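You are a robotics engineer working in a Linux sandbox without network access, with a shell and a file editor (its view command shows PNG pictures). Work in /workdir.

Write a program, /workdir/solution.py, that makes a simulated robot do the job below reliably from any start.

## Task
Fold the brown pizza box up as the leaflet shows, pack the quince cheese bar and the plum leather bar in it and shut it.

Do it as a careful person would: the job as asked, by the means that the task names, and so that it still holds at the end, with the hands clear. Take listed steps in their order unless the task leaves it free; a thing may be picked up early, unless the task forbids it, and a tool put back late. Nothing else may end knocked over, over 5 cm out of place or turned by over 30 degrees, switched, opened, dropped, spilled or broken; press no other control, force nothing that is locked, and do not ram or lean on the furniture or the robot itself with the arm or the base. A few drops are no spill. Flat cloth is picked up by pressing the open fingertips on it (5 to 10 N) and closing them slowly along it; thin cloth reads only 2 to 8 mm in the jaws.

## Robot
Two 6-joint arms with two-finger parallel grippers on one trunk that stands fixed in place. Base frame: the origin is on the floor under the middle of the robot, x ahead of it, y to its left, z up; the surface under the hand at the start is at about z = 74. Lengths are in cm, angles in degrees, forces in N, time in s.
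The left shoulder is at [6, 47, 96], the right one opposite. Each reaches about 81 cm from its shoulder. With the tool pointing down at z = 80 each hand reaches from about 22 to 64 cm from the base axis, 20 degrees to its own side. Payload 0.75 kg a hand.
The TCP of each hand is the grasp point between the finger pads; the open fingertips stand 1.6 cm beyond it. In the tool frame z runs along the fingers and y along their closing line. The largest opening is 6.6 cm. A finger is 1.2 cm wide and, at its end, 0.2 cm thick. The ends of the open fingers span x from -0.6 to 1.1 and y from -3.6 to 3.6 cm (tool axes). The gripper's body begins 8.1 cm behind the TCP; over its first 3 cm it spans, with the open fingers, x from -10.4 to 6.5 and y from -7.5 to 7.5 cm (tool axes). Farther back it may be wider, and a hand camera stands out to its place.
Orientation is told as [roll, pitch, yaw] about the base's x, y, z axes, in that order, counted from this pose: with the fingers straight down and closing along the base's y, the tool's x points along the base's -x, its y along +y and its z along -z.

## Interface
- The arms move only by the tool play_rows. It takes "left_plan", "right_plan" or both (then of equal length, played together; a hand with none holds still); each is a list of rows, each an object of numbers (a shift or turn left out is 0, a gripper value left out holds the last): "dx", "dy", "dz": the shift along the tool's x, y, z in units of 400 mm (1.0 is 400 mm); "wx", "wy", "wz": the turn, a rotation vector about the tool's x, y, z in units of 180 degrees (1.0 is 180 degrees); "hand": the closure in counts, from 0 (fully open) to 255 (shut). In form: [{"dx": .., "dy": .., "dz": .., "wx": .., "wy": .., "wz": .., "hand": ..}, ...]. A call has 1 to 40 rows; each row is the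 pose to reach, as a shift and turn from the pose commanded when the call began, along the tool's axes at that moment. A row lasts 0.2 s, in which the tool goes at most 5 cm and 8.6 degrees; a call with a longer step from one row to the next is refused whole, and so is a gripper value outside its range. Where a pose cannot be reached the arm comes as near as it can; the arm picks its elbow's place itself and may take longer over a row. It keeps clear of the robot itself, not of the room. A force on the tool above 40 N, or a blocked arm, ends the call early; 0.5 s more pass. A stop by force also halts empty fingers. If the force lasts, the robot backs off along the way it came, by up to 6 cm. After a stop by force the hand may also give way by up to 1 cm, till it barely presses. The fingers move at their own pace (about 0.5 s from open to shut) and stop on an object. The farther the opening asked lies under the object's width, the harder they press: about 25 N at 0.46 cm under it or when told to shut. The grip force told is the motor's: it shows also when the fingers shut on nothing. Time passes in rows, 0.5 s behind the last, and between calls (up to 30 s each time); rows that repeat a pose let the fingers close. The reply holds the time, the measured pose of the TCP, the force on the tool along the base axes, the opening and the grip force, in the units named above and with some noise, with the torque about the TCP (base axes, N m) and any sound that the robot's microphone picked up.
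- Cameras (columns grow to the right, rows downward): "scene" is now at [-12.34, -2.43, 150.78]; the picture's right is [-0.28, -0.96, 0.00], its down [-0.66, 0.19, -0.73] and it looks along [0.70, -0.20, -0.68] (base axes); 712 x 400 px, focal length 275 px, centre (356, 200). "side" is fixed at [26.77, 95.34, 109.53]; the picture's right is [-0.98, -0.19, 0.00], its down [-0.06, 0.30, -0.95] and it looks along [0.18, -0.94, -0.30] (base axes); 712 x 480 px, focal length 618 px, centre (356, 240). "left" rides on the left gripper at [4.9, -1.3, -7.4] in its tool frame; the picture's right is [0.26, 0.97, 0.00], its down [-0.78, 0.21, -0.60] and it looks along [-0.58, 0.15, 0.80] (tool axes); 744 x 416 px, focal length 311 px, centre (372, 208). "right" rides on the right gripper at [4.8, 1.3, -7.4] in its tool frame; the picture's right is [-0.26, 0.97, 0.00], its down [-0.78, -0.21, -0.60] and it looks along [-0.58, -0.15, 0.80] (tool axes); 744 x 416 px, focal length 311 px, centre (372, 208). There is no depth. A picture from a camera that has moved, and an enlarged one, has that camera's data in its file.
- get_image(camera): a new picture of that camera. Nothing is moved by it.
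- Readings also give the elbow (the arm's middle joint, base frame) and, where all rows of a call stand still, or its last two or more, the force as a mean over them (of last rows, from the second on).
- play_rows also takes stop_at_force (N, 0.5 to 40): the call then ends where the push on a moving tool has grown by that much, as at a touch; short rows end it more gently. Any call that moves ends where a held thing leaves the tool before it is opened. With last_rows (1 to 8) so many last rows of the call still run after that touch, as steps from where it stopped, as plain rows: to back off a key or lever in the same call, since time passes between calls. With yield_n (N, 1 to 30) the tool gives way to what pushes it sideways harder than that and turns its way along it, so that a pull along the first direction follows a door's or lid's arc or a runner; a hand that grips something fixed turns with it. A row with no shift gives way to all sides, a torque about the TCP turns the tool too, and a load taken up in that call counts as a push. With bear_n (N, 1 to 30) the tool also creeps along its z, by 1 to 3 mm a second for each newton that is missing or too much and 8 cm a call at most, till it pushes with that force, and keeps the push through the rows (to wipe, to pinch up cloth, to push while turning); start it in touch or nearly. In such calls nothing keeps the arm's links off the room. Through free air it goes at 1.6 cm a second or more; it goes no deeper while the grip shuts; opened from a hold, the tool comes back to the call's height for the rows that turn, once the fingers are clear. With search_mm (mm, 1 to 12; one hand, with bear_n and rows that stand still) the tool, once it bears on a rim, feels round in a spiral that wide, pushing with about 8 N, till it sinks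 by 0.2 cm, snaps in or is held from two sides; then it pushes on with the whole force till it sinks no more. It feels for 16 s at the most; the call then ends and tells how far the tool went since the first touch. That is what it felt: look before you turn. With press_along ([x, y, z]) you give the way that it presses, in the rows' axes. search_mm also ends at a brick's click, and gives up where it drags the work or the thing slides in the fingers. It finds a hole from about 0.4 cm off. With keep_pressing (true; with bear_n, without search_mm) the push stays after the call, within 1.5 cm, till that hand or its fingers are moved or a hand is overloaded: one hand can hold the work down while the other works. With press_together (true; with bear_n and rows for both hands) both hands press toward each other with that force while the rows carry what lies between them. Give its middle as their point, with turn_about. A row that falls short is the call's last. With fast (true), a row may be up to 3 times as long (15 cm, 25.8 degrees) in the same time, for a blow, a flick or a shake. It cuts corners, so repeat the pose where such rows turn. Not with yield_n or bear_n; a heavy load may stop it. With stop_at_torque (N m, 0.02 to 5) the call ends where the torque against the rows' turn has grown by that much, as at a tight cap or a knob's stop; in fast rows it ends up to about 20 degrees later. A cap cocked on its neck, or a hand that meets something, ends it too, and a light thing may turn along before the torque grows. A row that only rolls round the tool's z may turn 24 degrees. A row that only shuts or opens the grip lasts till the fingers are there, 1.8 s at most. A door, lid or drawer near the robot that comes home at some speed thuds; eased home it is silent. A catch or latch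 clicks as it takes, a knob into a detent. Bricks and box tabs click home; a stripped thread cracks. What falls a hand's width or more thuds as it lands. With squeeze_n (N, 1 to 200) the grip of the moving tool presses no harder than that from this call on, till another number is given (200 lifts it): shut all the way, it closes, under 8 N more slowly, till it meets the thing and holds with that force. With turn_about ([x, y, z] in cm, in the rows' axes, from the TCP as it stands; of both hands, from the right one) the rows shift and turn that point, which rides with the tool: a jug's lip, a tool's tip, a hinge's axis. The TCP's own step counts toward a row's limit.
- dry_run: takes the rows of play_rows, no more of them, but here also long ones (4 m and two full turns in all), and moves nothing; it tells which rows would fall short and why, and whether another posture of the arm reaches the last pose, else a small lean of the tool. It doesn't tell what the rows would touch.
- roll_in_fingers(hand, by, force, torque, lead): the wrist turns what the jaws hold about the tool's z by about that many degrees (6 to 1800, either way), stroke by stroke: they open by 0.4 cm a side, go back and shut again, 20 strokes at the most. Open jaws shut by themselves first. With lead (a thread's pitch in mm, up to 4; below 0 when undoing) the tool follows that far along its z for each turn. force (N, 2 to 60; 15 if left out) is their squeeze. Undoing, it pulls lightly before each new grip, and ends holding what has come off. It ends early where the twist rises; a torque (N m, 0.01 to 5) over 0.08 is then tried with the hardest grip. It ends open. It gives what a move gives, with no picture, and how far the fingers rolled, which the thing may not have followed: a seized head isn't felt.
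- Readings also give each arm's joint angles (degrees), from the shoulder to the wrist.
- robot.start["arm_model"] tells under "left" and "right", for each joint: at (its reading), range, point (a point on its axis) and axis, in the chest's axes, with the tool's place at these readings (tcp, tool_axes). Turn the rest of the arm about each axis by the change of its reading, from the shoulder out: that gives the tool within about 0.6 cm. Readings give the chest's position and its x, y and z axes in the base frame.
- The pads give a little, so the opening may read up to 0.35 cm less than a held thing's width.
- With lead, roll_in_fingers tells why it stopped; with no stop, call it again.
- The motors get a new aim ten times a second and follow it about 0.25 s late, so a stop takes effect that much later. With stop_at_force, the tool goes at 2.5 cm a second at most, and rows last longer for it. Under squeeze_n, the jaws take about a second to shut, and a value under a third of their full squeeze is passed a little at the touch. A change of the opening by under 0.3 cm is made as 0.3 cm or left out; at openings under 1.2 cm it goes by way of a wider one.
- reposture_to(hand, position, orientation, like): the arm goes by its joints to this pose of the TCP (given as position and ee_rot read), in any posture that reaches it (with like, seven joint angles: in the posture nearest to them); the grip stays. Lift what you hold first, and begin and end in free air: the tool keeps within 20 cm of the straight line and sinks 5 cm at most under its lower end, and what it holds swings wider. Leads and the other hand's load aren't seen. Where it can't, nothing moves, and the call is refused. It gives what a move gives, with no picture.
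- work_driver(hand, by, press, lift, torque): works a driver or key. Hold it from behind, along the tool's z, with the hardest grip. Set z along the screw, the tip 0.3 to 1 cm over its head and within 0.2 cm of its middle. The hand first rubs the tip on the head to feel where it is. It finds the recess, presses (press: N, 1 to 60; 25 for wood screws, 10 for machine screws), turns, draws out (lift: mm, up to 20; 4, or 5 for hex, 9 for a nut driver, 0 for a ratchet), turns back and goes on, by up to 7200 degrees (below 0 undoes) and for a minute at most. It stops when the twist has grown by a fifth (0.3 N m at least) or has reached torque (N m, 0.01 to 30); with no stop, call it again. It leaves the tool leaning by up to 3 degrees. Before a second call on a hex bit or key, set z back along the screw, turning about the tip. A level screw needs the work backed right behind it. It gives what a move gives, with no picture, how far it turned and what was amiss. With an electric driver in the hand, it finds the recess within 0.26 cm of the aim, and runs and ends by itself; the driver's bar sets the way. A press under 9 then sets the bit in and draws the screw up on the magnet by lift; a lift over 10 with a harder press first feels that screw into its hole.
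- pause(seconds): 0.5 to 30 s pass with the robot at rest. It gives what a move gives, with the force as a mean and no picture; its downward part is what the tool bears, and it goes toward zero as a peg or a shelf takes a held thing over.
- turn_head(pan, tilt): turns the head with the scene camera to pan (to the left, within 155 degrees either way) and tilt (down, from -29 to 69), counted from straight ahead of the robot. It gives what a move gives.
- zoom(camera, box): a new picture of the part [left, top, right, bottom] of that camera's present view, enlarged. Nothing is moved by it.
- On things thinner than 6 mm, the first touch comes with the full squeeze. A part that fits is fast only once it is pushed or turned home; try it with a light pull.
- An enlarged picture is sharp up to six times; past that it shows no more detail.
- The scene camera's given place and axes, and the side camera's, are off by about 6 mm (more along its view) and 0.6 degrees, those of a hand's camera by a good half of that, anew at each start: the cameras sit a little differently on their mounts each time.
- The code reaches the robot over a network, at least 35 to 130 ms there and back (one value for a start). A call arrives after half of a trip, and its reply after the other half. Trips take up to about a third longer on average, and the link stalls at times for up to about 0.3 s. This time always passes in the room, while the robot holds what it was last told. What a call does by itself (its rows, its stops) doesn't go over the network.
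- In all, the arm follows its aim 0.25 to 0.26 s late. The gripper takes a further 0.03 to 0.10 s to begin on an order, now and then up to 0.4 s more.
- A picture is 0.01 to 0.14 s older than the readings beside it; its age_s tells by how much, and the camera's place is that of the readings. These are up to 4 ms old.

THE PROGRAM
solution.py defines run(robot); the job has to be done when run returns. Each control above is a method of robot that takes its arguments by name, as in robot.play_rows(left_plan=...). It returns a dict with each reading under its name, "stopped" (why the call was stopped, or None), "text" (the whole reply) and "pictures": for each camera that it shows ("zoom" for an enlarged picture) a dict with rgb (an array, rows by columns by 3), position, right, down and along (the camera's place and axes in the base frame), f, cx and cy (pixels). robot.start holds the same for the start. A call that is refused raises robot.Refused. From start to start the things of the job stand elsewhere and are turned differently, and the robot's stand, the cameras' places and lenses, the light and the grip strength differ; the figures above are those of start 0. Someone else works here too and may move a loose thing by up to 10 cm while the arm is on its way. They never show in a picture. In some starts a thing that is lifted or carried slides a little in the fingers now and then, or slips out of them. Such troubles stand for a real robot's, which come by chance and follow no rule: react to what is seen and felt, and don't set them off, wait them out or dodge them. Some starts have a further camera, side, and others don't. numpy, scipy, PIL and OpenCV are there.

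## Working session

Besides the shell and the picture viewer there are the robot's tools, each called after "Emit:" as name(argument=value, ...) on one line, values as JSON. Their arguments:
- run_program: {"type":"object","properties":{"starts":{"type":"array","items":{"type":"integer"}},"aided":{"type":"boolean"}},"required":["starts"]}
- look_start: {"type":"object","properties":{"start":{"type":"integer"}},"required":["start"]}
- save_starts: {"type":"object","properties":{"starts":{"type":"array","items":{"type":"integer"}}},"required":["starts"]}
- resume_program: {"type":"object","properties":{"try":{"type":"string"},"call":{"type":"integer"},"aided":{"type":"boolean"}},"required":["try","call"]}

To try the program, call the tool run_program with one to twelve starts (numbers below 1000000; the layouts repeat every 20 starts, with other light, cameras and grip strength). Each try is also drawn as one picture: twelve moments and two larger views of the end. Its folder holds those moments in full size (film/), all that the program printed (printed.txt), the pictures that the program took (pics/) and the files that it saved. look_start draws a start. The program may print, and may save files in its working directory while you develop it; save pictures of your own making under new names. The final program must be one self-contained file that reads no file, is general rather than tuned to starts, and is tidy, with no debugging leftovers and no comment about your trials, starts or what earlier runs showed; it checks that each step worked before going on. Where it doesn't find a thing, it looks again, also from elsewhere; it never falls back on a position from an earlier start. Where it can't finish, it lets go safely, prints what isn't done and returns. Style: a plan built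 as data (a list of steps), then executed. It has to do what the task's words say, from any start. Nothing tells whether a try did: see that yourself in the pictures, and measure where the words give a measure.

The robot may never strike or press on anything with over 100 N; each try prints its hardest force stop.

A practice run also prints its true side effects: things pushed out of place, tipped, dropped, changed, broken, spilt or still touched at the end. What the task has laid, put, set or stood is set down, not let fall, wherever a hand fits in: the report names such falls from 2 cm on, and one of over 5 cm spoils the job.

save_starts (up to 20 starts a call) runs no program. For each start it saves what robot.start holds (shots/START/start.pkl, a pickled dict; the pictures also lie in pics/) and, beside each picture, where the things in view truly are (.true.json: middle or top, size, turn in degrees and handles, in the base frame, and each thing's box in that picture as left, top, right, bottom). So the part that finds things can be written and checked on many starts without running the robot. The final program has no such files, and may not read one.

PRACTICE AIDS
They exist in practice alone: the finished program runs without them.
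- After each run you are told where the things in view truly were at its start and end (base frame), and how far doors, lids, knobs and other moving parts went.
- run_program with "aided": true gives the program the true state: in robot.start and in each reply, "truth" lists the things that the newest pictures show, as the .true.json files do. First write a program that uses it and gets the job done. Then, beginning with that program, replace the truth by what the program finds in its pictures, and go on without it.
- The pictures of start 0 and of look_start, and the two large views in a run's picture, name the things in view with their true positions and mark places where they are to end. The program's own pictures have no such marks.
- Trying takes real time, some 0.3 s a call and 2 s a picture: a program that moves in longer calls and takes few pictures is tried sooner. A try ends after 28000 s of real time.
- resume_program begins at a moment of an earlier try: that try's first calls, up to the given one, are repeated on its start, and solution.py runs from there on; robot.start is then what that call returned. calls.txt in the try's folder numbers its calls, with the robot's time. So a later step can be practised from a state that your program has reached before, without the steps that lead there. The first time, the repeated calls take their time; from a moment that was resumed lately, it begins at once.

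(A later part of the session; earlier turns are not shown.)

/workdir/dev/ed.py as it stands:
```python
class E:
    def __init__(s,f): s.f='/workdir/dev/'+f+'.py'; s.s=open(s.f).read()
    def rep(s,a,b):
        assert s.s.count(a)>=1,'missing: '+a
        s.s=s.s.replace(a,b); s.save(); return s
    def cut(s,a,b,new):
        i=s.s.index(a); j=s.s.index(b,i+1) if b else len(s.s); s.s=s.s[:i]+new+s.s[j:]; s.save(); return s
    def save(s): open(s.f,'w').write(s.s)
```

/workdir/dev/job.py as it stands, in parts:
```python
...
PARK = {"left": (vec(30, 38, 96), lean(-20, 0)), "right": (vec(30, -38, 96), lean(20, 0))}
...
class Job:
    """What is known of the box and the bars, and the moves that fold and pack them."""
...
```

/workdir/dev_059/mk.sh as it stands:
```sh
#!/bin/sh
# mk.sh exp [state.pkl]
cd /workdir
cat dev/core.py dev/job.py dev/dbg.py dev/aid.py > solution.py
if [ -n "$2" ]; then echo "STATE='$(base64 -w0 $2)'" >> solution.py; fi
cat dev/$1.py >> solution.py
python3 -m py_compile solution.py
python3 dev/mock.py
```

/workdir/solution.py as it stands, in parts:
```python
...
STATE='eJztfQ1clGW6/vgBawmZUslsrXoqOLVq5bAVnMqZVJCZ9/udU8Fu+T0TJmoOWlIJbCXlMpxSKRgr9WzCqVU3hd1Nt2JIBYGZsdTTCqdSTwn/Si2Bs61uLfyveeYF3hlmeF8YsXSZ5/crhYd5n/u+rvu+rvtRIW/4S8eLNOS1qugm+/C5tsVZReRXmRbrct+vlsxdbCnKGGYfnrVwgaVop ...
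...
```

```bash
cd /workdir; sed -n 451,900p dev/job.py
```

```text
        self.hands.move("right", *way, *[self.on_front(force=3)] * 2, spin=2.5)
        self.leave_front()

    def bring(self, station):
        """Moves the box to a station unless it lies there; after a mishap, nearer to the station's middle."""
        (target, leeway), share = STATIONS[station], 0.4 if self.troubled else 1.0
        self.troubled = False
        for _ in range(5):
            if (np.abs(self.pose - target) < leeway * share).all():
                return
            (self.shift if self.locked else self.drag)(target)
            self.park()
            self.look()
            share = 1.0
        raise Failed("the box does not follow the hands")

    # ------------------------------------------------------------ the sides and their ears
    def stroke(self, name, stages, squeeze):
        h = self.hands
        press, bite, fold, leave = self.approach(name, stages)
        h.move(name, *press, pace=0.3)
        h.move(name, *bite, squeeze_n=squeeze)
        show(h, "bite", name)
        h.move(name, *fold, spin=3)
        show(h, "fold", name)
        h.move(name, *leave)

    def prise(self, name, crease, inward, slant):
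        h = self.hands
        for _ in range(3):
            tilt = (-1.5, -2.4, -0.7)[self.earlier((name, "prise")) % 3]
            press, bite, fold, leave = self.approach(name, prise_stages(crease, inward, slant, tilt))
            h.move(name, *press, pace=0.3)
            h.move(name, *bite, squeeze_n=20)
            show(h, "bite", name)
            if h.opening(name) > EAR_WIDE - 0.23:
                for k in range(0, len(fold), 4):
                    h.move(name, *fold[k:k+4], spin=3)
                    show(h, "fold "+F2(h.reply[name+'_wrist_torque'])+' q '+F0(h.motors(name)), name)
                h.move(name, *leave)
                return
            h.move(name, press[1], press[1], press[0])

    def crush(self, name, crease, inward, slant, start, goal):
        """Takes a side so far over that it springs back to upright."""
        h, flip = self.hands, np.eye(3)

        def pose(angle, force=0.0, up=0.0):
            tip, axes, *rest = cam_pose(crease, inward, slant, angle, force, up)
            return tip, axes @ flip, *rest

        def reached():
            tip, axes = h.tip(name)
            normal = unit(axes[:, 1] * np.sign(axes[:, 1] @ inward) + BACK * axes[:, 2])
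            return min(range(100, 175), key=lambda a: abs((crease + edge_of(inward, a) - tip) @ normal - 0.16))

        over = [pose(start - 11)] + [pose(a, (a - start) / 12) for a in np.arange(start, 138, 4.0)]
        over, = self.approach(name, [[pose(start - 11, 0, 4)], over], 0.3)
        flip = pose(start - 11)[1].T @ over[0][1]
        h.move(name, *over, pace=1.0)
        for force in range(9, 34, 3):
            if reached() >= goal or np.linalg.norm(h.reply[name + "_ft_force"]) > 32:
                break
            h.move(name, *[pose(min(goal + 1, reached() + 4), force)] * 2)
        show(h, f"crushed {force} a{reached()}", name)
        h.move(name, *[pose(a, (a - 85) / 20) for a in range(reached(), 84, -6)], pose(80), pose(80, 0, 4))

    def fold_side(self, sign):
        """One go at a side: the first lifts it off the table, the next ones bend it further and further over."""
        part, name = SIDES[sign] + "side", "left" if sign > 0 else "right"
        self.bring(part if self.angles[part] < 73 else part + ", over")
        start, inward = self.angles[part], self.way(-sign, 0)
        if start < 12:
            self.expect({part: 25})
            self.prise(name, self.at(sign * SIDE_AT, sign * 10.6), inward, 14 if sign > 0 else 20)
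        elif start < 73:
            # The head sees the far side face on from 30 to 50 degrees; a stroke bears too low a guess, but not too high a one.
            least = start - 2 if sign < 0 or start > 53 else min(start, 35)
            anchor = min(JAWS - (WALL * cosd(least) + (0.15 - TAPER * WALL) * sind(least)) - 0.6, 5.2)
            start = min(start, least + 5)
            slides = start >= SLIDES
            self.expect({part: 76 if slides else start + 13})
            self.stroke(name, stroke_stages(self.at(sign * SIDE_AT, sign * 6.3), inward, 6 if sign > 0 else 20, WALL, start,
                                            152, anchor, 43 if anchor > 3 else 52, 9 if slides else 12), 25 if slides else 6)
        else:
            self.expect({part: 86, **{SIDES[sign] + ear: -15 for ear in ENDS.values()}})
            self.steady(OTHER[name])
            self.crush(name, self.at(sign * SIDE_AT, sign * 4), inward, 10 if sign > 0 else 15, start, 151 + 3 * self.earlier(part))
            self.lift(OTHER[name])

    def fold_ears(self, end):
        """One go at both ears of an end: the first turns them in, the next lays them flat against their sides."""
        h, name = self.hands, "left" if end > 0 else "right"
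        self.bring("ears")
        self.steady(OTHER[name])
        for sign in (-1, 1):
            part = SIDES[sign] + ENDS[end]
            start = self.angles[part]
            if start < 55:
                self.expect({part: 77})
                pinch, fold, leave = self.approach(name, twist_stages(self.at(sign * SIDE_AT, end * EAR_AT, 4.3), Z * sign * end, self.way(0, end), start), 0.2)
                h.move(name, *pinch, pace=2, squeeze_n=25)
                h.move(name, *fold)
                show(h, "twisted", name)
                h.move(name, *leave, spin=7.5)
            elif start < EAR_DONE:
                self.expect({part: 93})
                push, shut, leave = self.approach(name, clamp_stages(self.at(sign * SIDE_AT, end * EAR_AT, 3.8), self.way(0, -end), self.way(-sign, 0)), 0.15)
                h.move(name, *push, pace=1.0, squeeze_n=15)
                h.move(name, *shut)
                show(h, "clamped", name)
                h.move(name, *leave, pace=1.2)
        self.lift(OTHER[name])

    # ------------------------------------------------------------ the front wall
    def lift_inner_wall(self):
        """Bends the inner wall's end off the table, so that a fingertip gets under it later."""
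        self.bring("walls")
        self.expect({"inner wall": 14})
        first = (-2.3, -3.3, -1.5)[self.earlier("inner wall") % 3]
        self.stroke("right", stroke_stages(self.at(0, -END_AT - WALL - TOP), self.way(0, 1), 0, INNER, 0, 60, 0.25, 45, 8, first), 10)

    def roll_way(self):
        """Jaws that roll the front wall over: one fingertip pushes the inner wall round, the other backs the front wall."""
        upright = tool(-Z, self.way(0, 1))

        def pose(tip, tilt, width, push=(0, 0)):
            axes = rot(self.way(1, 0), tilt) @ upright
            lever, force = axes[:, 1] * width / 2, self.way(0, *push)
            return self.at(0, tip[0] - END_AT, tip[1] + CARD / 2) - lever, axes, closure(width), np.r_[force, np.cross(lever, force) / 100]

        def heading(angle):
            return vec(-cosd(angle), sind(angle))

        way = [pose(vec(-13.5, 0.3), 48, 0), pose(vec(-11.2, 0.4), 48, 0)]
        for t in np.arange(0.2, len(ROLL) - 0.99, 0.2):
            wall, top, inner, along, tilt, gap, forward, down = (np.interp(t, np.arange(len(ROLL)), column) for column in ROLL.T)
            slope = wall + top + inner
            tip = WALL * heading(wall) + TOP * heading(wall + top) + along * heading(slope) + CARD / 2 * heading(slope - 90)
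            span = (tip[0] + CARD / 2 + gap) / cosd(tilt)
            way.append(pose(tip, tilt, np.clip(span, 0, JAWS * np.clip(t - 2, 0, 1)), (forward, -down)))
        return way[:1], way[1:42], way[42:]

    def seat_tabs(self):
        """Pinches the rolled wall flat and rocks the jaws, so that the inner finger drags the tabs down into their slots."""
        h, name, clicks = self.hands, "right", self.hands.clicks
        for force in (8, 14, 20, 14, 20):
            h.move(name, *[self.on_front(width, 6) for width in (2.4, 1.8, 1.2, 0, 0, 0)], pace=0.5)
            show(h, "pinched", name)
            for lean_out in (0, -5, -10):
                h.move(name, *[self.on_front(0, lean_out, force)] * 2, spin=2)
                show(h, f"rock {lean_out}", name)
                if h.clicks - clicks >= 2:
                    self.locked = True
                    h.move(name, self.on_front(0, 0, 4), spin=2)
                    return
            h.move(name, self.on_front(0, 0), spin=3)

    def fold_front(self):
        h = self.hands
        self.bring("walls")
        self.expect({"front wall": 90, "wall top": 80, "inner wall": 101})
        self.hold(15, left=self.pad("left", 0, 2))
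        rise, tuck = self.approach("right", self.roll_way(), 0.15)
        h.move("right", *rise, pace=1.2, spin=3, squeeze_n=200)
        show(h, "risen", "right")
        self.lift("left")
        self.park("left")
        h.move("right", *tuck, pace=1.2, spin=3)
        show(h, "tucked", "right")
        self.seat_tabs()
        self.leave_front()

    # ------------------------------------------------------------ the back wall and the lid's rim
    def raise_back(self):
        """Lifts the lid by its flap till the back wall stands, and lays it back, where it stays a little off the table."""
        h = self.hands

        def pose(slope, back=0.0, width=0.0):
            along = self.way(0, cosd(max(slope, 35)), sind(max(slope, 35)))
            tip = self.at(0, END_AT + 22.1 * cosd(slope), 22.1 * sind(slope) + CARD / 2) + along * (2.3 + back)
            return tip, tool(-along, np.cross(self.way(1, 0), along)), closure(width)

        self.bring("walls")
        self.take_front()
        h.move("right", *[self.on_front(pitch=max(0.0, 12 - 0.55 * self.angles["back wall"]))] * 2, spin=4)
        self.expect({"back wall": 10, "lid": 0, "lid flap": 8})
        take, up, down, leave = self.approach("left", [
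            [pose(13, 8, JAWS)], [pose(13, 0, JAWS)] + [pose(13)] * 5, [pose(slope) for slope in range(16, 95, 4)],
            [pose(slope) for slope in range(90, 1, -4)], [pose(14)] + [pose(14, 0, 4)] * 4 + [pose(14, 7, 4)]], 0.3)
        h.move("left", *take, squeeze_n=8)
        show(h, "on flap", "left")
        h.move("right", self.on_front(), self.on_front(force=8), spin=4)
        if not 0.15 < h.opening("left") < 0.6:
            raise Failed("the flap is not between the fingers")
        h.move("left", *up, pace=2)
        show(h, "back up", "left")
        self.raised = h.opening("left") > 0.15
        h.move("left", *down, pace=2)
        h.move("left", *leave)
        self.leave_front()

    def fold_rim(self, sign):
        """Folds a wing (sign 1 or -1) or the flap (0): a finger goes under it, the other hand holds the lid, the finger goes round."""
        h, part = self.hands, SIDES[sign] + "lid wing" if sign else "lid flap"
        self.bring("near wing" if sign < 0 else "lid")
        crease, out = (self.at(7.7 * sign, 26.4, CARD / 2), self.way(sign, 0)) if sign else (self.at(0, 30.65, CARD / 2), self.way(0, 1))
        axes = lean(self.pose[2] - 90, 45, -90 * sign if sign else 180)

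        def pose(angle, force=0.0, back=0.0, up=0.0, width=0.0):
            lever, radius = self.way(0, 1, -1) * width * 0.354, np.interp(angle, (10, 60), (4.3 if sign else 3.4, 3.6))
            push = force * (Z * cosd(angle + 9) - out * sind(angle + 9))
            tip = crease + radius * (out * cosd(angle) + Z * sind(angle)) + self.way(0, back, up)
            return tip - lever, axes, closure(width), np.r_[push, np.cross(lever, push) / 100]

        wide, goal = JAWS * abs(sign), min(172, (167 if sign else 138) + 5 * self.earlier(part))
        self.take_front()
        h.move("right", self.on_front(pitch=max(0.0, (14 - self.angles["back wall"]) * 0.55)), spin=2)
        self.expect({part: 92 if sign else 74})
        self.travel(clear=12, left=pose(7, back=6, up=0.3, width=wide))
        h.settle("left", within=0.15, rounds=2)
        h.move("left", pose(7, width=wide), pace=1.5, squeeze_n=8)
        show(h, "under", "left")
        h.move("right", self.on_front(), spin=2)
        self.leave_front()
        pin = [(self.at(-1.3 * sign, END_AT + 13 * cosd(slope), 0.5 + 13 * sind(slope)), lean(self.pose[2] + 90, 28), closure(5))
               for slope in (25, 12, 0)]
        self.travel(clear=12, right=pin[0])
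        h.move("right", *pin[1:], pin[2] + (bearing(18),), pace=0.8)
        h.move("left", *[pose(a, 2.5, width=wide) for a in range(10, 81, 7)],
               *[pose(a, 3.0, width=wide * max(0, (104 - a) / 24)) for a in range(80, 129, 6)])
        show(h, "at 128", "left", "right")
        h.settle("left", within=0.4, rounds=2)
        h.move("left", *[pose(a, 3.0 + max(0, a - 150) / 6) for a in np.r_[128:goal:6, goal, goal]])
        h.settle("left", within=0.5, rounds=2)
        show(h, "over", "left")
        h.arms["left"].trim = np.zeros(6)
        h.move("left", *[pose(a, (a - 60) / 30) for a in np.r_[goal:59:-12]], pose(60, 0, 5, 2), pose(60, 0, 7, 8))
        h.move("right", *pin[::-1], pace=1.5)

    # ------------------------------------------------------------ the bars
    def carry_way(self, source, target, clear, wanted=15):
        """The first of the right hand's ways to take a bar from one place to another that is easy enough, else the easiest; and its ease."""
        on_card, best = drawn(panel_outlines(self.pose, self.angles)), (None, -999)
        cants, tilts = ((0, 12, -12), (0, 12, 24, 36)) if clear < WALL else ((0,), (0, 12, 24))
        for cant, tilt, a, b in product(cants, tilts, (0, 180), (0, 180)):
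            ends = [np.r_[place[:2], place[2] + turned, CARD * on_map(on_card, place[None])[0]] for place, turned in ((source, a), (target, b))]
            way = self.either("right", carry_stages(*ends, tilt, cant, clear))
            best = max(best, (way, self.ease("right", way)), key=lambda choice: choice[1])
            if best[1] > wanted:
                break
        return best

    def holds_bar(self):
        return abs(self.hands.opening("right") - BAR_WIDE) < 0.4

    def carry(self, name, target, clear):
        """Takes a bar to a place; from above it, the hand's camera first checks that it is still where it was seen."""
        h, wanted = self.hands, 15 + 6 * self.earlier((name, "grip"))
        for _ in range(3):
            (above, *_), _ = self.carry_way(self.bar(name), target, clear, wanted)
            self.travel(right=above[1])
            h.settle("right", within=0.15)
            place, score = search_bar(h.picture("right"), name, self.bar(name), 11, 0.2)
            note_bar(self, name, place, score)
            if score < 0.4:
                raise Failed(f"the {name} is not where it was")
            if np.linalg.norm((place - self.bar(name))[:2]) < 1.2 and abs(wrap(2 * (place - self.bar(name))[2])) < 20:
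                break
            self.bars[name] = place
        (above, take, lift, across, lower, leave), _ = self.carry_way(self.bar(name), target, clear, wanted)
        h.move("right", above[1], *take, pace=1.2, squeeze_n=6)
        self.goes[name, "grip"] = 0
        for leg, pace in ((lift, 2.5), (across, 2.0), (lower, 1.0)):
            show(h, "carry", "right")
            if not self.holds_bar():
                raise Failed(f"the {name} is not between the fingers")
            try:
                h.move("right", *leg, pace=pace)
            except Failed:
                if self.holds_bar() and leg is not lower:
                    h.move("right", *lift[::-1], take[-1], pace=1.5)
                raise
        show(h, "put", "right")
        h.move("right", *leave, pace=1.5)

    def room_needed(self):
        """How far each cell of the map is from where the box will lie or slide."""
        poses = [self.pose + (STATIONS["walls"][0] - self.pose) * t for t in np.linspace(0, 1, 9)]
        swept = drawn([outline for pose in poses for outline in panel_outlines(pose, self.angles)])
        return np.minimum(distance_to(swept) - 3, distance_to(drawn([WORK_AREA] if self.locked else [WORK_AREA, ROLL_LANE])))

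    def in_the_way(self):
        free = self.room_needed()
        return [name for name in BAR_HUES if free[drawn([oblong(self.bar(name), BAR_LONG, BAR_WIDE)])].min() <= 0]

    def is_clear(self):
        self.find_bars()
        return not self.in_the_way()

    def within_reach(self, place):
        return self.carry_way(place, STATIONS["lid"][0], OVER_WALL)[1] > 6

    def set_aside(self, name):
        """Moves a bar to the nearest free place on the table from which it can be packed."""
        source, others = self.bar(name), [oblong(self.bar(other), BAR_LONG, BAR_WIDE) for other in BAR_HUES if other != name]
        free = (self.room_needed() > 0.5) & (distance_to(~self.table) > 2.5) & (distance_to(drawn(others)) > 3) & (self.room > 5)
        places = [vec(*place) for place in product(range(30, 64, 2), range(-45, -8), (0, 90))]
        places = [place for place in places if on_map(free, np.r_[oblong(place, BAR_LONG, BAR_WIDE), oblong(place, 3, BAR_WIDE)]).all()]
        for place in sorted(places, key=lambda place: np.linalg.norm(place[:2] - source[:2]) + 0.3 * np.linalg.norm(place[:2] - (35, -35)))[:120:3]:
            if self.carry_way(place, place, OVER_BAR)[1] > 15 and self.within_reach(place) and self.carry_way(source, place, OVER_BAR)[1] > 5:
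                return self.carry(name, place, OVER_BAR)
        raise Failed(f"there is no free place for the {name}")

    def clear_away(self):
        self.set_aside(max(self.in_the_way(), key=lambda name: self.bar(name)[0]))

    def pack(self, name):
        self.bring("lid")
        if self.within_reach(self.bar(name)):
            self.carry(name, np.r_[self.at(0, SEATS[name])[:2], self.pose[2]], OVER_WALL)
        else:
            self.set_aside(name)

    def packed(self, name):
        self.find_bars()
        origin, axes = frame(self.pose)
        return (np.abs((oblong(self.bar(name), BAR_LONG, BAR_WIDE) - origin[:2]) @ axes[:2, :2]) < (7.6, 7.6)).all()

    # ------------------------------------------------------------ the lid
    def on_lid(self, wall, lid, far):
        """The left fingertips' pose against the lid's outer face, far from its crease."""
        tip = self.at(0, END_AT, CARD / 2) + WALL * self.heading(wall) + far * self.heading(wall + lid) + 0.5 * self.heading(wall + lid - 90)
        return tip, lean(self.pose[2] - 90, 45, 180), SHUT

    def on_flap(self, lid, flap, back=0.0):
        """The right fingertips' pose against the flap's outer face."""
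        tip = self.at(0, END_AT, CARD / 2 + WALL) + 16.17 * self.heading(90 + lid) + 2.8 * self.heading(90 + lid + flap)
        return tip + 0.3 * self.heading(lid + flap) + self.way(0, -back, back / 3), lean(self.pose[2] + 90, 50), SHUT

    def heading(self, angle):
        return self.way(0, cosd(angle), sind(angle))

    def shut_lid(self):
        """One hand pushes the lid over while the other tucks its flap in behind the front wall."""
        h = self.hands
        self.bring("lid")
        self.take_front()
        h.move("right", self.on_front(force=6))
        self.expect({"back wall": 90, "lid": 64})
        tip, axes, _ = self.on_lid(3, 0, 14)
        self.travel(clear=13, left=(tip + self.way(0, 6), axes, SHUT))
        h.move("left", *[self.on_lid(wall, 0, 14) for wall in range(3, 90, 4)], *[self.on_lid(90, lid, 14) for lid in range(0, 13, 4)], pace=1.5)
        show(h, "up", "left")
        self.leave_front(4.6)
        h.move("right", (self.at(0, -16, 9), lean(self.pose[2] + 90, 30), SHUT))
        self.travel(right=self.on_flap(64, 70, 5))
        h.move("left", *[self.on_lid(90, lid, 14 - lid / 30) for lid in range(16, 65, 4)], pace=1.5)
        show(h, "low", "left", "right")
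        view = self.zoom_on_box()
        note_look(self, view)
        self.pose = fit_box(view, self.pose, self.angles, (12, 6, 3, 3), ("back wall", "lid", "lid flap"))[0]
        note_seen(self, self.angles, 0)
        self.expect({"back wall": 90, "lid": 90, "lid flap": 90})
        h.play({"left": h.straight("left", [self.on_lid(90, 64, 11.9)]), "right": h.straight("right", [self.on_flap(64, 70, 2)])})
        h.settle("left", "right", within=0.15, rounds=2)
        h.move("right", *[self.on_flap(64, flap) for flap in range(70, 105, 8)], pace=1.0)
        show(h, "pushed", "left", "right")
        lids = range(66, 79, 2)
        h.play({"left": h.straight("left", [self.on_lid(90, lid, 11.9) for lid in lids]),
                "right": h.straight("right", [self.on_flap(lid, 102) for lid in lids])})
        show(h, "in", "left", "right")
        h.move("right", self.on_flap(78, 102, 6), pace=1.0)
        h.move("left", *[self.on_lid(90, lid, 11.9) for lid in (80, 82, 84, 86, 88, 89, 89, 89)])
        show(h, "shut", "left")
        h.move("left", *[self.on_lid(90, lid, 11.9) for lid in (87, 84, 80, 60)], pace=1.0)


# ---------------------------------------------------------------- the plan
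Step = namedtuple("Step", "what act done goes")
SIDE_DONE, EAR_DONE = 83, 87


def folded(least, *parts):
    return lambda job: all(job.angles[part] >= least for part in parts)


CLEAR = Step("move the bars out of the way", Job.clear_away, Job.is_clear, 6)
PLAN = [
    Step("find the flat box", Job.find_box, lambda job: job.room is not None, 2),
    Step("measure the arms against it", Job.calibrate, lambda job: job.calibrated, 3),
    CLEAR,
    Step("fold the far side up", lambda job: job.fold_side(1), folded(SIDE_DONE, "far side"), 10),
    Step("fold the near side up", lambda job: job.fold_side(-1), folded(SIDE_DONE, "near side"), 10),
    Step("turn the back ears in", lambda job: job.fold_ears(1), folded(EAR_DONE, "far back ear", "near back ear"), 4),
    Step("lift the end of the inner wall", Job.lift_inner_wall, folded(9, "inner wall"), 4),
    CLEAR,
    Step("turn the front ears in", lambda job: job.fold_ears(-1), folded(EAR_DONE, "far front ear", "near front ear"), 4),
    Step("roll the front wall over the ears and lock its tabs", Job.fold_front, lambda job: job.locked, 1),
    Step("fold the back wall up", Job.raise_back, lambda job: job.raised, 3),
    CLEAR,
    Step("fold the near wing", lambda job: job.fold_rim(-1), folded(86, "near lid wing"), 3),
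    Step("fold the far wing", lambda job: job.fold_rim(1), folded(86, "far lid wing"), 3),
    Step("fold the flap", lambda job: job.fold_rim(0), folded(55, "lid flap"), 3),
    Step("pack the " + QUINCE, lambda job: job.pack(QUINCE), lambda job: job.packed(QUINCE), 5),
    Step("pack the " + PLUM, lambda job: job.pack(PLUM), lambda job: job.packed(PLUM), 5),
    Step("shut the lid", Job.shut_lid, folded(85, "back wall", "lid"), 1),
]


def carry_out(job, step):
    """Repeats a step, with a look after each go, till it is seen to be done; tells whether it is."""
    for go in range(step.goes + 1):
        try:
            if job.calibrated and (go or job.unsure):
                job.park()
                job.look()
            if step.done(job):
                return True
            if go < step.goes:
                mark(job, step)
                step.act(job)
        except (Failed, job.hands.robot.Refused) as trouble:
            print(f"Could not {step.what} at this go: {trouble}")
            job.back_off()
    return False


def run(robot):
    job = Job(robot)
    for k, step in enumerate(PLAN):
        if not carry_out(job, step):
            print("Not done: " + "; ".join(later.what for later in PLAN[k:] if later is not CLEAR))
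            return
    print("The box is folded, packed and shut.")
```

Emit:
resume_program(try="062_start3", call=252, aided=true)

```text
start 3: the program crashed; ended at 431 s after 0 calls; force stops 0; side effects: none; picture: runs/063_start3/film.png
truly, at the start (base frame, cm): brown pizza box middle [32.0, 10.5, 74.1], turned -17.0 degrees; quince cheese bar middle [27.5, -15.1, 74.8], turned -73.0 degrees; brown pizza box inside top [32.0, 10.7, 74.3], turned -17.0 degrees; plum leather bar middle [37.1, -25.4, 74.8], turned -176.0 degrees; brown pizza box back wall middle [35.4, 21.6, 74.1], turned to -0.0 degrees (shut 90.0, open 0.0); brown pizza box right side middle [42.6, 7.3, 74.1], turned to -0.0 degrees (shut 90.0, open 0.0); brown pizza box left side middle [21.4, 13.7, 74.1], turned to -0.0 degrees (shut 90.0, open 0.0); brown pizza box right back ear middle [45.8, 18.0, 74.1], turned to 0.0 degrees (shut 90.0, open 0.0); brown pizza box left back ear middle [24.7, 24.5, 74.1], turned to 0.0 degrees (shut 90.0, open 0.0); brown pizza box front wall middle [28.6, -0.6, 74.1], turned to -0.0 degrees (shut 90.0, open 0.0); brown pizza box right front ear middle [39.2, -3.5, 74.1], turned to -0.0 degrees (shut 90.0, open 0.0); brown pizza box inner wall middle [26.7, -6.7, 74.1], turned to -0.0 degrees (shut 90.0, open 0.0); brown pizza box wall top middle [27.6, -3.7, 74.1], turned to -0.0 degrees (shut 90.0, open 0.0); brown pizza box left front ear middle [18.1, 3.0, 74.1], turned to -0.0 degrees (shut 90.0, open 0.0); brown pizza box lid middle [38.6, 32.1, 74.1], turned to 0.0 degrees (shut 90.0, open 0.0); pizza box leaflet middle [61.9, 8.3, 87.3], turned -87.0 degrees
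truly, at the end (base frame, cm): brown pizza box middle [32.9, 1.8, 74.2], turned 5.0 degrees; quince cheese bar middle [56.1, -24.3, 74.8], turned 179.0 degrees; brown pizza box inside top [32.9, 1.9, 74.3], turned 5.0 degrees; plum leather bar middle [48.2, -34.9, 74.8], turned 179.0 degrees; brown pizza box lid flap middle [30.0, 34.9, 74.2], turned to 0.0 degrees (shut 90.0, open 0.0); brown pizza box lid middle [31.0, 24.3, 74.1], turned to -0.0 degrees (shut 90.0, open 0.0); brown pizza box right lid wing middle [40.9, 25.5, 74.2], turned to 0.1 degrees (shut 90.0, open 0.0); brown pizza box left lid wing middle [21.0, 23.8, 74.2], turned to 0.3 degrees (shut 90.0, open 0.0); brown pizza box inner wall middle [34.4, -16.2, 74.1], turned to 0.2 degrees (shut 90.0, open 0.0); brown pizza box right back ear middle [41.1, 13.6, 77.0], turned to -17.9 degrees (shut 90.0, open 0.0); brown pizza box wall top middle [34.2, -13.0, 74.2], turned to -0.2 degrees (shut 90.0, open 0.0); brown pizza box back wall middle [31.9, 13.3, 74.1], turned to 0.0 degrees (shut 90.0, open 0.0); brown pizza box front wall middle [33.9, -9.8, 74.2], turned to 0.0 degrees (shut 90.0, open 0.0); brown pizza box left front ear middle [22.9, -10.4, 74.2], turned to 0.7 degrees (shut 90.0, open 0.0); brown pizza box left back ear middle [20.9, 12.0, 74.2], turned to 0.9 degrees (shut 90.0, open 0.0); brown pizza box right front ear middle [43.0, -8.5, 77.0], turned to -17.7 degrees (shut 90.0, open 0.0)
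truly, parts that move: brown pizza box back wall turns from 90 (shut) to 0 (open) degrees: -0 at the start, -0.6 to 0.1 on the way, 0 at the end; brown pizza box right side turns from 90 (shut) to 0 (open) degrees: -0 at the start, -0.2 to 151.9 on the way, 87.8 at the end; brown pizza box left side turns from 90 (shut) to 0 (open) degrees: -0 at the start, -0 to 0.2 on the way, 0.2 at the end; brown pizza box right back ear turns from 90 (shut) to 0 (open) degrees: 0 at the start, -35.1 to 0.3 on the way, -17.9 at the end; brown pizza box left back ear turns from 90 (shut) to 0 (open) degrees: 0 at the start, -0.2 to 0.9 on the way, 0.9 at the end; brown pizza box front wall turns from 90 (shut) to 0 (open) degrees: -0 at the start, -0 to 0.7 on the way, 0 at the end; brown pizza box right front ear turns from 90 (shut) to 0 (open) degrees: -0 at the start, -34.8 to -0 on the way, -17.7 at the end; brown pizza box inner wall turns from 90 (shut) to 0 (open) degrees: -0 at the start, -0 to 0.2 on the way, 0.2 at the end
Traceback (most recent call last):
  File "solution.py", line 1760, in run
    st=pickle.loads(zlib.decompress(base64.b64decode(STATE))); job=Job(robot); vars(job).update(st['job']); NCALL[0]=st['n']
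                                                                   ~~~^^^^^^^
  File "solution.py", line 963, in __init__
    self.hands = Hands(robot)
                 ~~~~~^^^^^^^
  File "solution.py", line 201, in __init__
    view, (tcp, axes) = robot.start["pictures"][name], self.read(name)
                        ~~~~~~~~~~~~~~~~~~~~~~~^^^^^^
KeyError: 'left'
```

```bash
cd /workdir; cat dev/dbg.py; cat dev/mk.sh; cat dev/o.sh
```

```text
import pickle, base64, sys
np.set_printoptions(precision=2, suppress=True, linewidth=200)
F0=lambda a:','.join(f'{x:.0f}' for x in a)
F1=lambda a:','.join(f'{x:.1f}' for x in a)
F2=lambda a:','.join(f'{x:.2f}' for x in a)
import builtins
def print(*a,**k):
    if MOCK: return builtins.print(*a,**k)
    with open('out.txt','a') as f: builtins.print(*a,file=f,**k)
    if str(a[0]).startswith(('Could','Not done','ALL','The box','STOP')): builtins.print(f'[{NCALL[0]}]',' '.join(map(str,a))[:130])
TRUTH={}; NCALL=[0]; MOCK=False; LOG=[]; FRESH=set()
def _nm(n): return n.replace('brown pizza box ','').replace('left ','near ').replace('right ','far ')
def _truth(r):
    if 'truth' in r: TRUTH.update({_nm(t['name']):t for t in r['truth']}); FRESH.clear(); FRESH.update(_nm(t['name']) for t in r['truth'])
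_call=Hands.call
def call(s,control,**k):
    r=_call(s,control,**k); NCALL[0]+=1; _truth(r)
    extra=[l for l in r['text'].split('\n') if l.strip() and not l.startswith(('stop','time_s','left_','right_','chest','head','left joints','right joints'))]
    if control in('play_rows','pause','reposture_to') and (extra or r['stopped']): print(f'  [{NCALL[0]}] TEXT',str(r['stopped'])[:50 if 'left the' in str(r['stopped']) else 100],*[e[:200] for e in extra])
    return r
Hands.call=call
AB=lambda n:''.join(w[0] for w in n.split()).upper().replace('FS','FaS')
def angles():
    b=TRUTH.get('brown pizza box')
    return '| '+' '.join(f"{AB(n)}={t['now']:.0f}" for n,t in sorted(TRUTH.items()) if abs(t.get('now',0))>2.5)+(f" @{F1(b['centre'][:2])} {b['yaw']:.0f} t{b['tilt']}" if b else '')
def show(h,tag,*names):
    s=f'  [{NCALL[0]}] {tag}'
    for n in names: s+=f" {n[0]}:e {F1(h.tip(n)[0]-h.goal(n)[0])} F {F0(h.reply[n+'_ft_force'])} o{h.reply[n+'_opening']}"
    print(s,angles())
def true_pose():
    M={'brown pizza box':(0,0),'back wall':(0,11.57),'front wall':(0,-11.57),'inner wall':(0,-18.02),'near back ear':(-11.05,11.26),'near front ear':(-11.05,-11.26),'far back ear':(11.05,11.26),'far front ear':(11.05,-11.26),'near side':(-11.06,0),'far side':(11.06,0),'lid':(0,22.63),'wall top':(0,-14.81),'near lid wing':(-9.95,22.98),'far lid wing':(9.95,22.98)}
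    T=TRUTH; n=[k for k in M if k in FRESH and T[k]['centre'][2]<74.25]; b=T['brown pizza box']
    if len(n)<3:
        if 'lid' in FRESH and T['lid']['centre'][2]<80: d=np.subtract(T['lid']['centre'],b['centre']); return vec(*b['centre'][:2],np.degrees(np.arctan2(-d[0],d[1])))
        return vec(*b['centre'][:2],b['yaw'])
    a=np.array([complex(*M[k]) for k in n]); b=np.array([complex(*T[k]['centre'][:2]) for k in n])
    r=((b-b.mean())*(a-a.mean()).conj()).sum(); r/=abs(r); c=b.mean()-r*a.mean()
    return vec(c.real,c.imag,np.degrees(np.angle(r)))
def to_mine(job,p):
    a,b=job.gauge
    return vec(*(b[:2]+rot(Z,b[2]-a[2])[:2,:2]@(vec(*p[:2])-a[:2])),p[2]+b[2]-a[2])
def strip(o):
    if isinstance(o,dict) and not isinstance(o,Counter): return {k:(np.zeros(v.shape[:2]+(0,)) if k=='rgb' else strip(v)) for k,v in o.items()}
    if isinstance(o,(list,tuple)): return type(o)(strip(v) for v in o)
    return o
def log(kind,job,**more):
    LOG.append(strip(dict(kind=kind,n=NCALL[0],pose=job.pose,angles=dict(job.angles),unsure=set(job.unsure),truth=(to_mine(job,true_pose()),{p:TRUTH[p]['now'] for p in PANELS if p in TRUTH and 'now' in TRUTH[p]},set(FRESH)) if TRUTH and hasattr(job,'gauge') else None,**more)))
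    if not MOCK: pickle.dump(LOG,open('log.pkl','wb'))
def mark(job,step):
    print(f'== [{NCALL[0]}] {step.what} t={job.hands.reply["time_s"]:.0f}',angles())
    st=dict(arms={n:strip(vars(a)) for n,a in job.hands.arms.items()},job=strip({k:v for k,v in vars(job).items() if k!='hands'}),n=NCALL[0],step=K[0])
    for k in('table','room'):
        if st['job'][k] is not None: st['job'][k]=st['job'][k].astype(np.float16 if k=='room' else bool)
    import zlib
    if not MOCK: open(f'state_{NCALL[0]}.pkl','wb').write(zlib.compress(pickle.dumps(st)))
    if step.what.startswith(STOP): print('STOP'); raise SystemExit
def note(job,name):
    if NOTES and not MOCK: log('hand',job,view=job.hands.picture(name),name=name)
def note_look(job,view): log('look',job,view=view)
def note_seen(job,ang,misfit):
    s=' '.join(f"{AB(p)}={ang[p]:.0f}"+(f"({TRUTH[p]['now']:.0f})" if p in TRUTH and abs(TRUTH[p].get('now',0)-ang[p])>2.5 else '') for p in PANELS if p in job.unsure or (abs(TRUTH.get(p,{}).get('now',ang[p])-ang[p])>2.5))
    print(f'  [{NCALL[0]}] look',F1(job.pose),'err',F1(job.pose-to_mine(job,true_pose())) if TRUTH else '',f'mis {misfit:.3f}',s)
def note_confirm(job,view,here,stayed,there,moved):
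    log('confirm',job,view=view)
    if apart(here,job.pose)>.4 or apart(there,job.pose)>.6 or stayed<60: print(f'  [{NCALL[0]}] confirm',F1(here-job.pose),stayed,F1(there-job.pose),moved)
def note_sight(job,name,x,count,spread): print('   ',name[0],count,F1(x[:6]),F2(np.sqrt(np.diag(spread))))
def note_fit(job,sights,mounts,misses):
    if TRUTH: job.gauge=(true_pose(),job.pose)
    print('  cal',len(sights),'pose',job.pose,true_pose() if TRUTH else '','rms',np.sqrt((misses**2).mean(0)),*[F1(a.offset) for a in job.hands.arms.values()]); log('cal',job,sights=sights,mounts=mounts)
def note_bar(job,name,place,score):
    t=TRUTH.get(name); print('  bar',name[0],F1(place),f'{score:.2f}','true',F1(to_mine(job,(*t['centre'][:2],(t['yaw'])%180-90))) if t and hasattr(job,'gauge') else '')
K=[-1]
_co=carry_out
def carry_out(job,step): K[0]+=1; return _co(job,step)
STOP=('-',); NOTES=False
_run=run
def run(robot):
    global Job,PLAN
    _truth(robot.start)
    try:
        if 'STATE' not in globals(): return _run(robot)
        import zlib
        st=pickle.loads(zlib.decompress(base64.b64decode(STATE))); job=Job(robot); vars(job).update(st['job']); NCALL[0]=st['n']
        if job.room is not None: job.room=job.room.astype(np.float32)
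        for n,a in job.hands.arms.items(): vars(a).update(st['arms'][n])
        K[0]=st['step']-1
        for step in PLAN[st['step']:]:
            if not carry_out(job,step): print('Not done',step.what); return
        print('ALL DONE',angles())
    except SystemExit: pass
#!/bin/sh
# mk.sh extra [state.pkl] [python line]
cd /workdir
cat dev/core.py dev/see.py dev/job.py dev/dbg.py dev/$1.py > solution.py
if [ -n "$2" ]; then echo "STATE='$(base64 -w0 $2)'" >> solution.py; fi
if [ -n "$3" ]; then echo "$3" >> solution.py; fi
python3 -m py_compile solution.py
#!/bin/sh
# o.sh try from to : compact log
awk -v a=$2 -v b=$3 'match($0,/\[[0-9]+\]/){n=substr($0,RSTART+1,RLENGTH-2)+0} n>=a&&n<=b' /workdir/runs/$1/out.txt | grep -v '^    [lr] ' | sed -e 's/stopped in row/row/' -e 's/  */ /g' -e "${4:-}" | cut -c1-${W:-150}
```

```bash
cd /workdir; cat dev/see.py; ls runs/062_start3 runs/062_start10 runs/062_start12 | grep -v pics | tr '\n' ' '
```

```text
# ---------------------------------------------------------------- the table and the bars
BAR_LONG, BAR_WIDE, BAR_HIGH = 9.5, 4.6, 1.7
QUINCE, PLUM = "quince cheese bar", "plum leather bar"
# The mix of red, green and blue in which each bar stands out, and the level that parts it from all else.
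BAR_HUES = {QUINCE: (vec(0, 1, -1), 0.15), PLUM: (vec(0.5, -1, 0.5), 0.06)}
MAP_FROM, MAP_CELL, MAP_SIZE = vec(15, -60), 0.5, (130, 260)


def chroma(rgb):
    soft = cv2.GaussianBlur(rgb.astype(np.float32), (0, 0), 0.7)
    return soft / (soft.sum(2, keepdims=True) + 20)


def ground(corner, cell, size, high=0.0):
    """A grid of points on a level."""
    steps = [corner[k] + cell * np.arange(size[k]) for k in (0, 1)]
    return np.stack(np.meshgrid(*steps, [TABLE + high], indexing="ij"), -1)[:, :, 0]


def oblong(place, long, wide):
    return place[:2] + np.array([(1, 1), (-1, 1), (-1, -1), (1, -1)]) * (long / 2, wide / 2) @ rot(Z, place[2])[:2, :2].T


def drawn(outlines, corner=MAP_FROM, cell=MAP_CELL, size=MAP_SIZE):
    """The cells of a grid that lie in any of these outlines."""
    cells = np.zeros(size, np.uint8)
    for outline in outlines:
        cv2.fillPoly(cells, [np.round((outline[:, :2] - corner)[:, ::-1] / cell * 16).astype(np.int32)], 1, shift=4)
    return cells > 0


def distance_to(cells):
    return cv2.distanceTransform((~cells).astype(np.uint8), cv2.DIST_L2, 5) * MAP_CELL


def on_map(values, points):
    i, j = np.clip(np.round((points[:, :2] - MAP_FROM) / MAP_CELL).astype(int), 0, np.subtract(MAP_SIZE, 1)).T
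    return values[i, j]


def panel_outlines(pose, angles):
    return [origin + np.c_[corners, 0 * corners[:, 0]] @ axes.T
            for origin, axes, (*_, corners) in zip(*placements(pose, angles), PANELS.values())]


def map_table(view, known):
    """Which cells of the map are table, and how far each is from what stands on it; the known outlines count as table."""
    pixels, beside = project(view, ground(MAP_FROM, MAP_CELL, MAP_SIZE)), distance_to(drawn(known))
    blue, light = sample(chroma(view["rgb"]) @ (Z - X).astype(np.float32), pixels), sample(brightness(view["rgb"]), pixels)
    ring = (beside > 2) & (beside < 6)
    table = ((blue > np.median(blue[ring]) - 0.055) & (light > 0.55 * np.median(light[ring]))) | (beside < 2)
    table = cv2.morphologyEx(table.astype(np.uint8), cv2.MORPH_OPEN, np.ones((5, 5), np.uint8))
    table = cv2.morphologyEx(table, cv2.MORPH_CLOSE, np.ones((3, 3), np.uint8))
    hull = cv2.fillConvexPoly(np.zeros_like(table), cv2.convexHull(cv2.findNonZero(table)), 1)
    standing = cv2.morphologyEx(hull - table, cv2.MORPH_OPEN, np.ones((13, 13), np.uint8)) > 0
    return table > 0, distance_to(standing) - distance_to(~standing)


def search_bar(view, name, middle, reach, cell):
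    """The place (x, y, yaw) at which a bar's shape best covers its colour, and how well it does."""
    mix, level = BAR_HUES[name]
    half = int(7 / cell)
    size = 2 * (int(reach / cell) + half) + 1
    corner = middle[:2] - cell * (size // 2)
    grid = ground(corner, cell, (size, size), BAR_HIGH / 2)
    like = np.clip((sample(chroma(view["rgb"]), project(view, grid)) @ mix.astype(np.float32) - level) / 0.06 + 0.5, 0, 1) * in_view(view, grid)
    best = (-1.0, None)
    for yaw in range(-90, 90, 3):
        bar, label, around = (drawn([oblong(vec(0, 0, yaw), *sizes)], -cell * half, cell, (2 * half + 1,) * 2)
                              for sizes in ((BAR_LONG, BAR_WIDE), (4, BAR_WIDE + 3), (BAR_LONG + 3, BAR_WIDE + 3)))
        ends, rim = bar & ~label, around & ~bar
        shape = (ends + 0.3 * (bar & label) - rim) / ends.sum()
        score = cv2.matchTemplate(like.astype(np.float32), shape.astype(np.float32), cv2.TM_CCORR)
        score = cv2.GaussianBlur(score, (0, 0), 0.25 / cell)
        i, j = np.unravel_index(score.argmax(), score.shape)
        if score[i, j] > best[0]:
            best = score[i, j], np.r_[grid[i + half, j + half, :2], yaw]
    return best[1], best[0]


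# ---------------------------------------------------------------- the folds as a picture shows them
SLABS = [np.array([(u, v, z) for u, v in corners for z in (0, CARD)]) for *_, corners in PANELS.values()]
RANGES = {"side": (0, 100), "ear": (-45, 110), "wing": (0, 110), "flap": (0, 130), "wall": (0, 110), "top": (0, 110), "lid": (0, 100)}
CHAINS = (("front wall", "wall top", "inner wall"), ("back wall", "lid"))


def fluted_edges():
    """Which rim points lie on cut edges across the flutes; those show as dark dashed lines."""
    beyond = (RIM_POINT + 0.12 * RIM_OUT)[:, :2].astype(np.float32)
    joined = [any(cv2.pointPolygonTest(corners.astype(np.float32), point.tolist(), False) > 0 for *_, corners in PANELS.values()) for point in beyond]
    return np.flatnonzero((np.abs(RIM_ALONG[:, 1]) > 0.6) & (RIM_POINT[:, 2] < CARD / 2) & ~np.array(joined))


FLUTED = fluted_edges()


class Evidence:
    """Tells how well a pose and a set of angles explain a picture: by what is card-coloured and by the dark cut edges."""

    def __init__(self, view):
        self.view, colours = view, chroma(view["rgb"])
        warm = colours[..., 0] - colours[..., 2]
        card, table = np.percentile(warm[warm > 0.02], 60), np.percentile(warm[warm < 0.02], 20)
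        light = np.log(brightness(view["rgb"]) + 10)
        lit = np.clip((light - np.median(light[warm > card]) + 0.65) / 0.2, 0, 1)
        self.card = (np.clip(2 * warm / card - 0.4, 0, 1) - np.clip(2 * warm / table - 0.4, 0, 1) * lit).astype(np.float32)
        lines = cv2.morphologyEx(light, cv2.MORPH_BLACKHAT, np.ones((5, 5), np.uint8))
        self.lines = cv2.GaussianBlur(np.clip(lines / 0.35, 0, 1), (0, 0), 0.7)

    def dim_foot(self, pose):
        """The foot of the near side is dark at any angle, so it does not count as a cut edge."""
        origin, axes = frame(pose)
        ends = project(self.view, origin + np.array([(-8.25, -15, 0.15), (-8.25, 15, 0.15)]) @ axes.T)
        foot = cv2.line(np.zeros(self.lines.shape, np.uint8), *ends.astype(int).tolist(), 1, 7) > 0
        self.lines[foot] = np.minimum(self.lines[foot], 0.3)

    def cover(self, placement):
        mask = np.zeros(self.card.shape, np.uint8)
        for origin, axes, slab in zip(*placement, SLABS):
            corners = np.round((project(self.view, origin + slab @ axes.T) - 1) * 16).astype(np.int32)
            cv2.fillConvexPoly(mask, cv2.convexHull(corners), 1, shift=4)
        return cv2.erode(mask, np.ones((2, 2), np.uint8))

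    def score(self, pose, angles):
        view, placement = self.view, placements(pose, angles)
        axes = placement[1][RIM_PANEL[FLUTED]]
        points = rim_points(placement, FLUTED) + axes[:, :, 2] * (CARD / 2 - 0.02)
        rays, pixels = points - view["position"], project(view, points)
        depth = rays @ view["along"]
        facing = -np.einsum("nij,nj,ni->n", axes, RIM_OUT[FLUTED], rays) / depth
        shown = np.flatnonzero((facing > 0.2) & in_view(view, points))
        shown = shown[depth_of_card(view, placement, pixels[shown]) > depth[shown] - 0.3]
        dark = sample(self.lines, pixels[None, shown])[0] if len(shown) else 0.0
        pixel = (frame(pose)[0] - view["position"]) @ view["along"] / view["f"]
        return pixel ** 2 * float(np.vdot(self.card, self.cover(placement))) + 0.6 * ((dark - 0.2) * np.minimum(facing[shown], 0.8)).sum()

    def locate(self, pose, angles, turns):
        """The pose, turned by one of these angles and shifted anywhere nearby, that best covers the card."""
        card, best = cv2.copyMakeBorder(self.card[::4, ::4], *[30] * 4, cv2.BORDER_CONSTANT), (-np.inf, pose)
        middle = np.r_[pose[:2], TABLE]
        pixels_per_cm = (project(self.view, middle + np.array([X, Y])) - project(self.view, middle)).T
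        for yaw in turns:
            turned = pose + (0, 0, yaw)
            score = cv2.matchTemplate(card, self.cover(placements(turned, angles))[::4, ::4].astype(np.float32), cv2.TM_CCORR)
            i, j = np.unravel_index(score.argmax(), score.shape)
            if score[i, j] > best[0]:
                best = score[i, j], turned + np.r_[np.linalg.solve(pixels_per_cm, 4 * vec(j - 30, i - 30)), 0]
        return best[1]

    def scan(self, pose, angles, choices, pull=0.004):
        """The best of the choices of angles for some panels; a slight pull keeps them where they were if the picture does not tell."""
        tries = [dict(zip(choices, values)) for values in product(*choices.values())]
        return {**angles, **max(tries, key=lambda t: self.score(pose, {**angles, **t}) - pull * sum(abs(t[p] - angles[p]) for p in t))}

    def misfit(self, pose, angles):
        """The share of the box's shape in which the picture shows table."""
        return (self.card[self.cover(placements(pose, angles)) > 0] < -0.5).mean()


def fit_box(view, pose, angles, reaches, loose=()):
    """The pose and the loose panels' angles that fit the outline best, and how many of its points agree."""
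    x, _, count = fit_outline(view, pose, angles, [1e-3] * 6, (2, 2, 4), reaches, loose)
    return pose + x[6:9], {**angles, **{part: angles[part] + a for part, a in zip(loose, x[9:])}}, count


def measure_box(view, pose, angles, unsure, turns):
    """The box's pose and angles in a picture, from where they were expected, and the misfit; unsure panels are sought at any angle."""
    evidence = Evidence(view)
    parts = [part for part in PANELS if part in unsure]
    bent = [part for part in PANELS if part in unsure or abs(angles[part]) > 3]

    def span(part, step):
        return np.r_[angles[part], np.arange(*RANGES[part.split()[-1]], step)]

    pose = fit_box(view, evidence.locate(pose, angles, turns), angles, (16, 8, 4), bent)[0]
    evidence.dim_foot(pose)
    for chain in CHAINS:
        if unsure.issuperset(chain):
            angles = evidence.scan(pose, angles, {part: span(part, 22.0) for part in chain})
    for _ in range(2):
        for part in parts:
            angles = evidence.scan(pose, angles, {part: span(part, 2.0)})
        pose = fit_box(view, pose, angles, (6, 3, 3), bent)[0]
    for part in bent:
        angles = evidence.scan(pose, angles, {part: angles[part] + np.arange(-8, 8.1, 1.0)}, 0.004 if part in unsure else 0.06)
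    pose, angles, count = fit_box(view, pose, angles, (3, 3), bent)
    return pose, angles, evidence.misfit(pose, angles) if count > 40 else 1.0


def apart(a, b):
    """How far two poses differ, in cm at the box's rim."""
    return np.linalg.norm((a - b)[:2]) + abs(wrap(a[2] - b[2])) / 5
runs/062_start10: calls.txt film film.png log.pkl out.txt printed.txt solution.py state_0.pkl state_106.pkl state_120.pkl state_132.pkl state_145.pkl state_167.pkl state_192.pkl state_208.pkl state_231.pkl state_5.pkl state_58.pkl state_70.pkl state_93.pkl  runs/062_start12: calls.txt film film.png log.pkl out.txt printed.txt solution.py state_0.pkl state_118.pkl state_131.pkl state_141.pkl state_162.pkl state_176.pkl state_187.pkl state_212.pkl state_226.pkl state_5.pkl state_57.pkl state_69.pkl state_82.pkl  runs/062_start3: calls.txt film film.png log.pkl out.txt printed.txt solution.py state_0.pkl state_130.pkl state_143.pkl state_167.pkl state_182.pkl state_207.pkl state_220.pkl state_252.pkl state_276.pkl state_5.pkl state_58.pkl state_75.pkl state_87.pkl 
```

```bash
cd /workdir; python3 - <<'E'
import sys; sys.path.insert(0,'/workdir/dev')
from ed import E
E('dbg').rep("st=pickle.loads(zlib.decompress(base64.b64decode(STATE))); job=Job(robot);","st=pickle.loads(zlib.decompress(base64.b64decode(STATE))); robot.start.setdefault('pictures',{}).update({n:st['arms'][n]['mount'] for n in PARK}); job=Job(robot);")
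E
sed -n 250,256p runs/062_start3/calls.txt | cut -c1-150; sh dev/mk.sh plain runs/062_start3/state_252.pkl "STOP=('turn the back',)"; sh dev/o.sh 062_start3 245 290
```

```text
250 427.2 s play_rows
251 431.1 s play_rows
252 431.2 s zoom
253 436.3 s play_rows
254 437.6 s play_rows
255 438.4 s play_rows
256 439.2 s play_rows
 [247] crushed 21 a153 l:e -0.7,0.6,0.0 F 12,-7,28 o0.0 | FBE=-35 FFE=-35 FaS=152 @32.9,1.8 5 t0
 [252] look 32.8,1.8,5.2 err 0.0,0.0,0.1 mis 0.002 FaS=89 FFE=-18 FBE=-18
== [252] fold the near side up t=431 | FBE=-18 FFE=-18 FaS=88 @32.9,1.8 5 t0
 [259] dragged l:e -0.2,0.6,-0.0 F -14,15,25 o6.6 r:e 0.3,-0.5,-0.1 F -13,-4,16 o6.6 | FBE=-18 FFE=-18 FaS=88 @38.2,-2.9 8 t0
 [263] look 38.1,-2.8,8.0 err 0.1,0.1,0.1 mis 0.001 
 [269] bite r:e -0.4,-0.2,-0.1 F 0,-1,14 o5.15 | FBE=-18 FFE=-18 FaS=87 @38.3,-3.0 7 t0
 [270] TEXT row 15 (right hand): the force on the tool passed its limit at 40 N (the readings are fro
Could not fold the near side up at this go: row 15 (right hand): the force on the tool passed its limit at 40 N (the readings are from after the stop)
 [275] look 33.9,-8.5,22.8 err 0.8,1.2,-6.4 mis 0.014 FaS=75(87) FBE=-11(-18) NS=46(7)
 [276] look 33.7,-8.7,24.0 err 0.5,1.0,-5.3 mis 0.009 FaS=74(87) NS=49(7)
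== [276] fold the near side up t=474 | FBE=-18 FFE=-13 FaS=87 NS=7 @33.3,-9.8 29 t19
 [281] confirm -0.1,0.2,-0.4 17 -0.6,-1.8,-12.4 9
 [283] dragged l:e -1.5,-1.0,-0.1 F -15,5,20 o6.6 r:e 0.9,-1.2,-0.1 F -9,-15,25 o6.6 | FBE=-18 FFE=-13 FaS=87 L=10 NBE=53 NS=6 @37.4,-5.0 15 t0
 [287] look 37.8,-4.1,13.2 err 0.6,0.8,-2.1 mis 0.024 L=0(10) FFE=-8(-13) FBE=-12(-18) NS=41(6) NBE=0(25) NLW=0(26)
 [288] look 37.8,-4.1,13.2 err 0.6,0.9,-2.2 mis 0.027 L=0(10) FFE=-7(-13) FBE=-12(-18) NS=41(6) NBE=0(25) NLW=0(26)
 [289] look 37.8,-4.2,13.3 err 0.6,0.7,-2.1 mis 0.018 L=0(10) FaS=91(87) FBE=-23(-18) NS=39(6) NBE=0(25) NLW=0(26)
```

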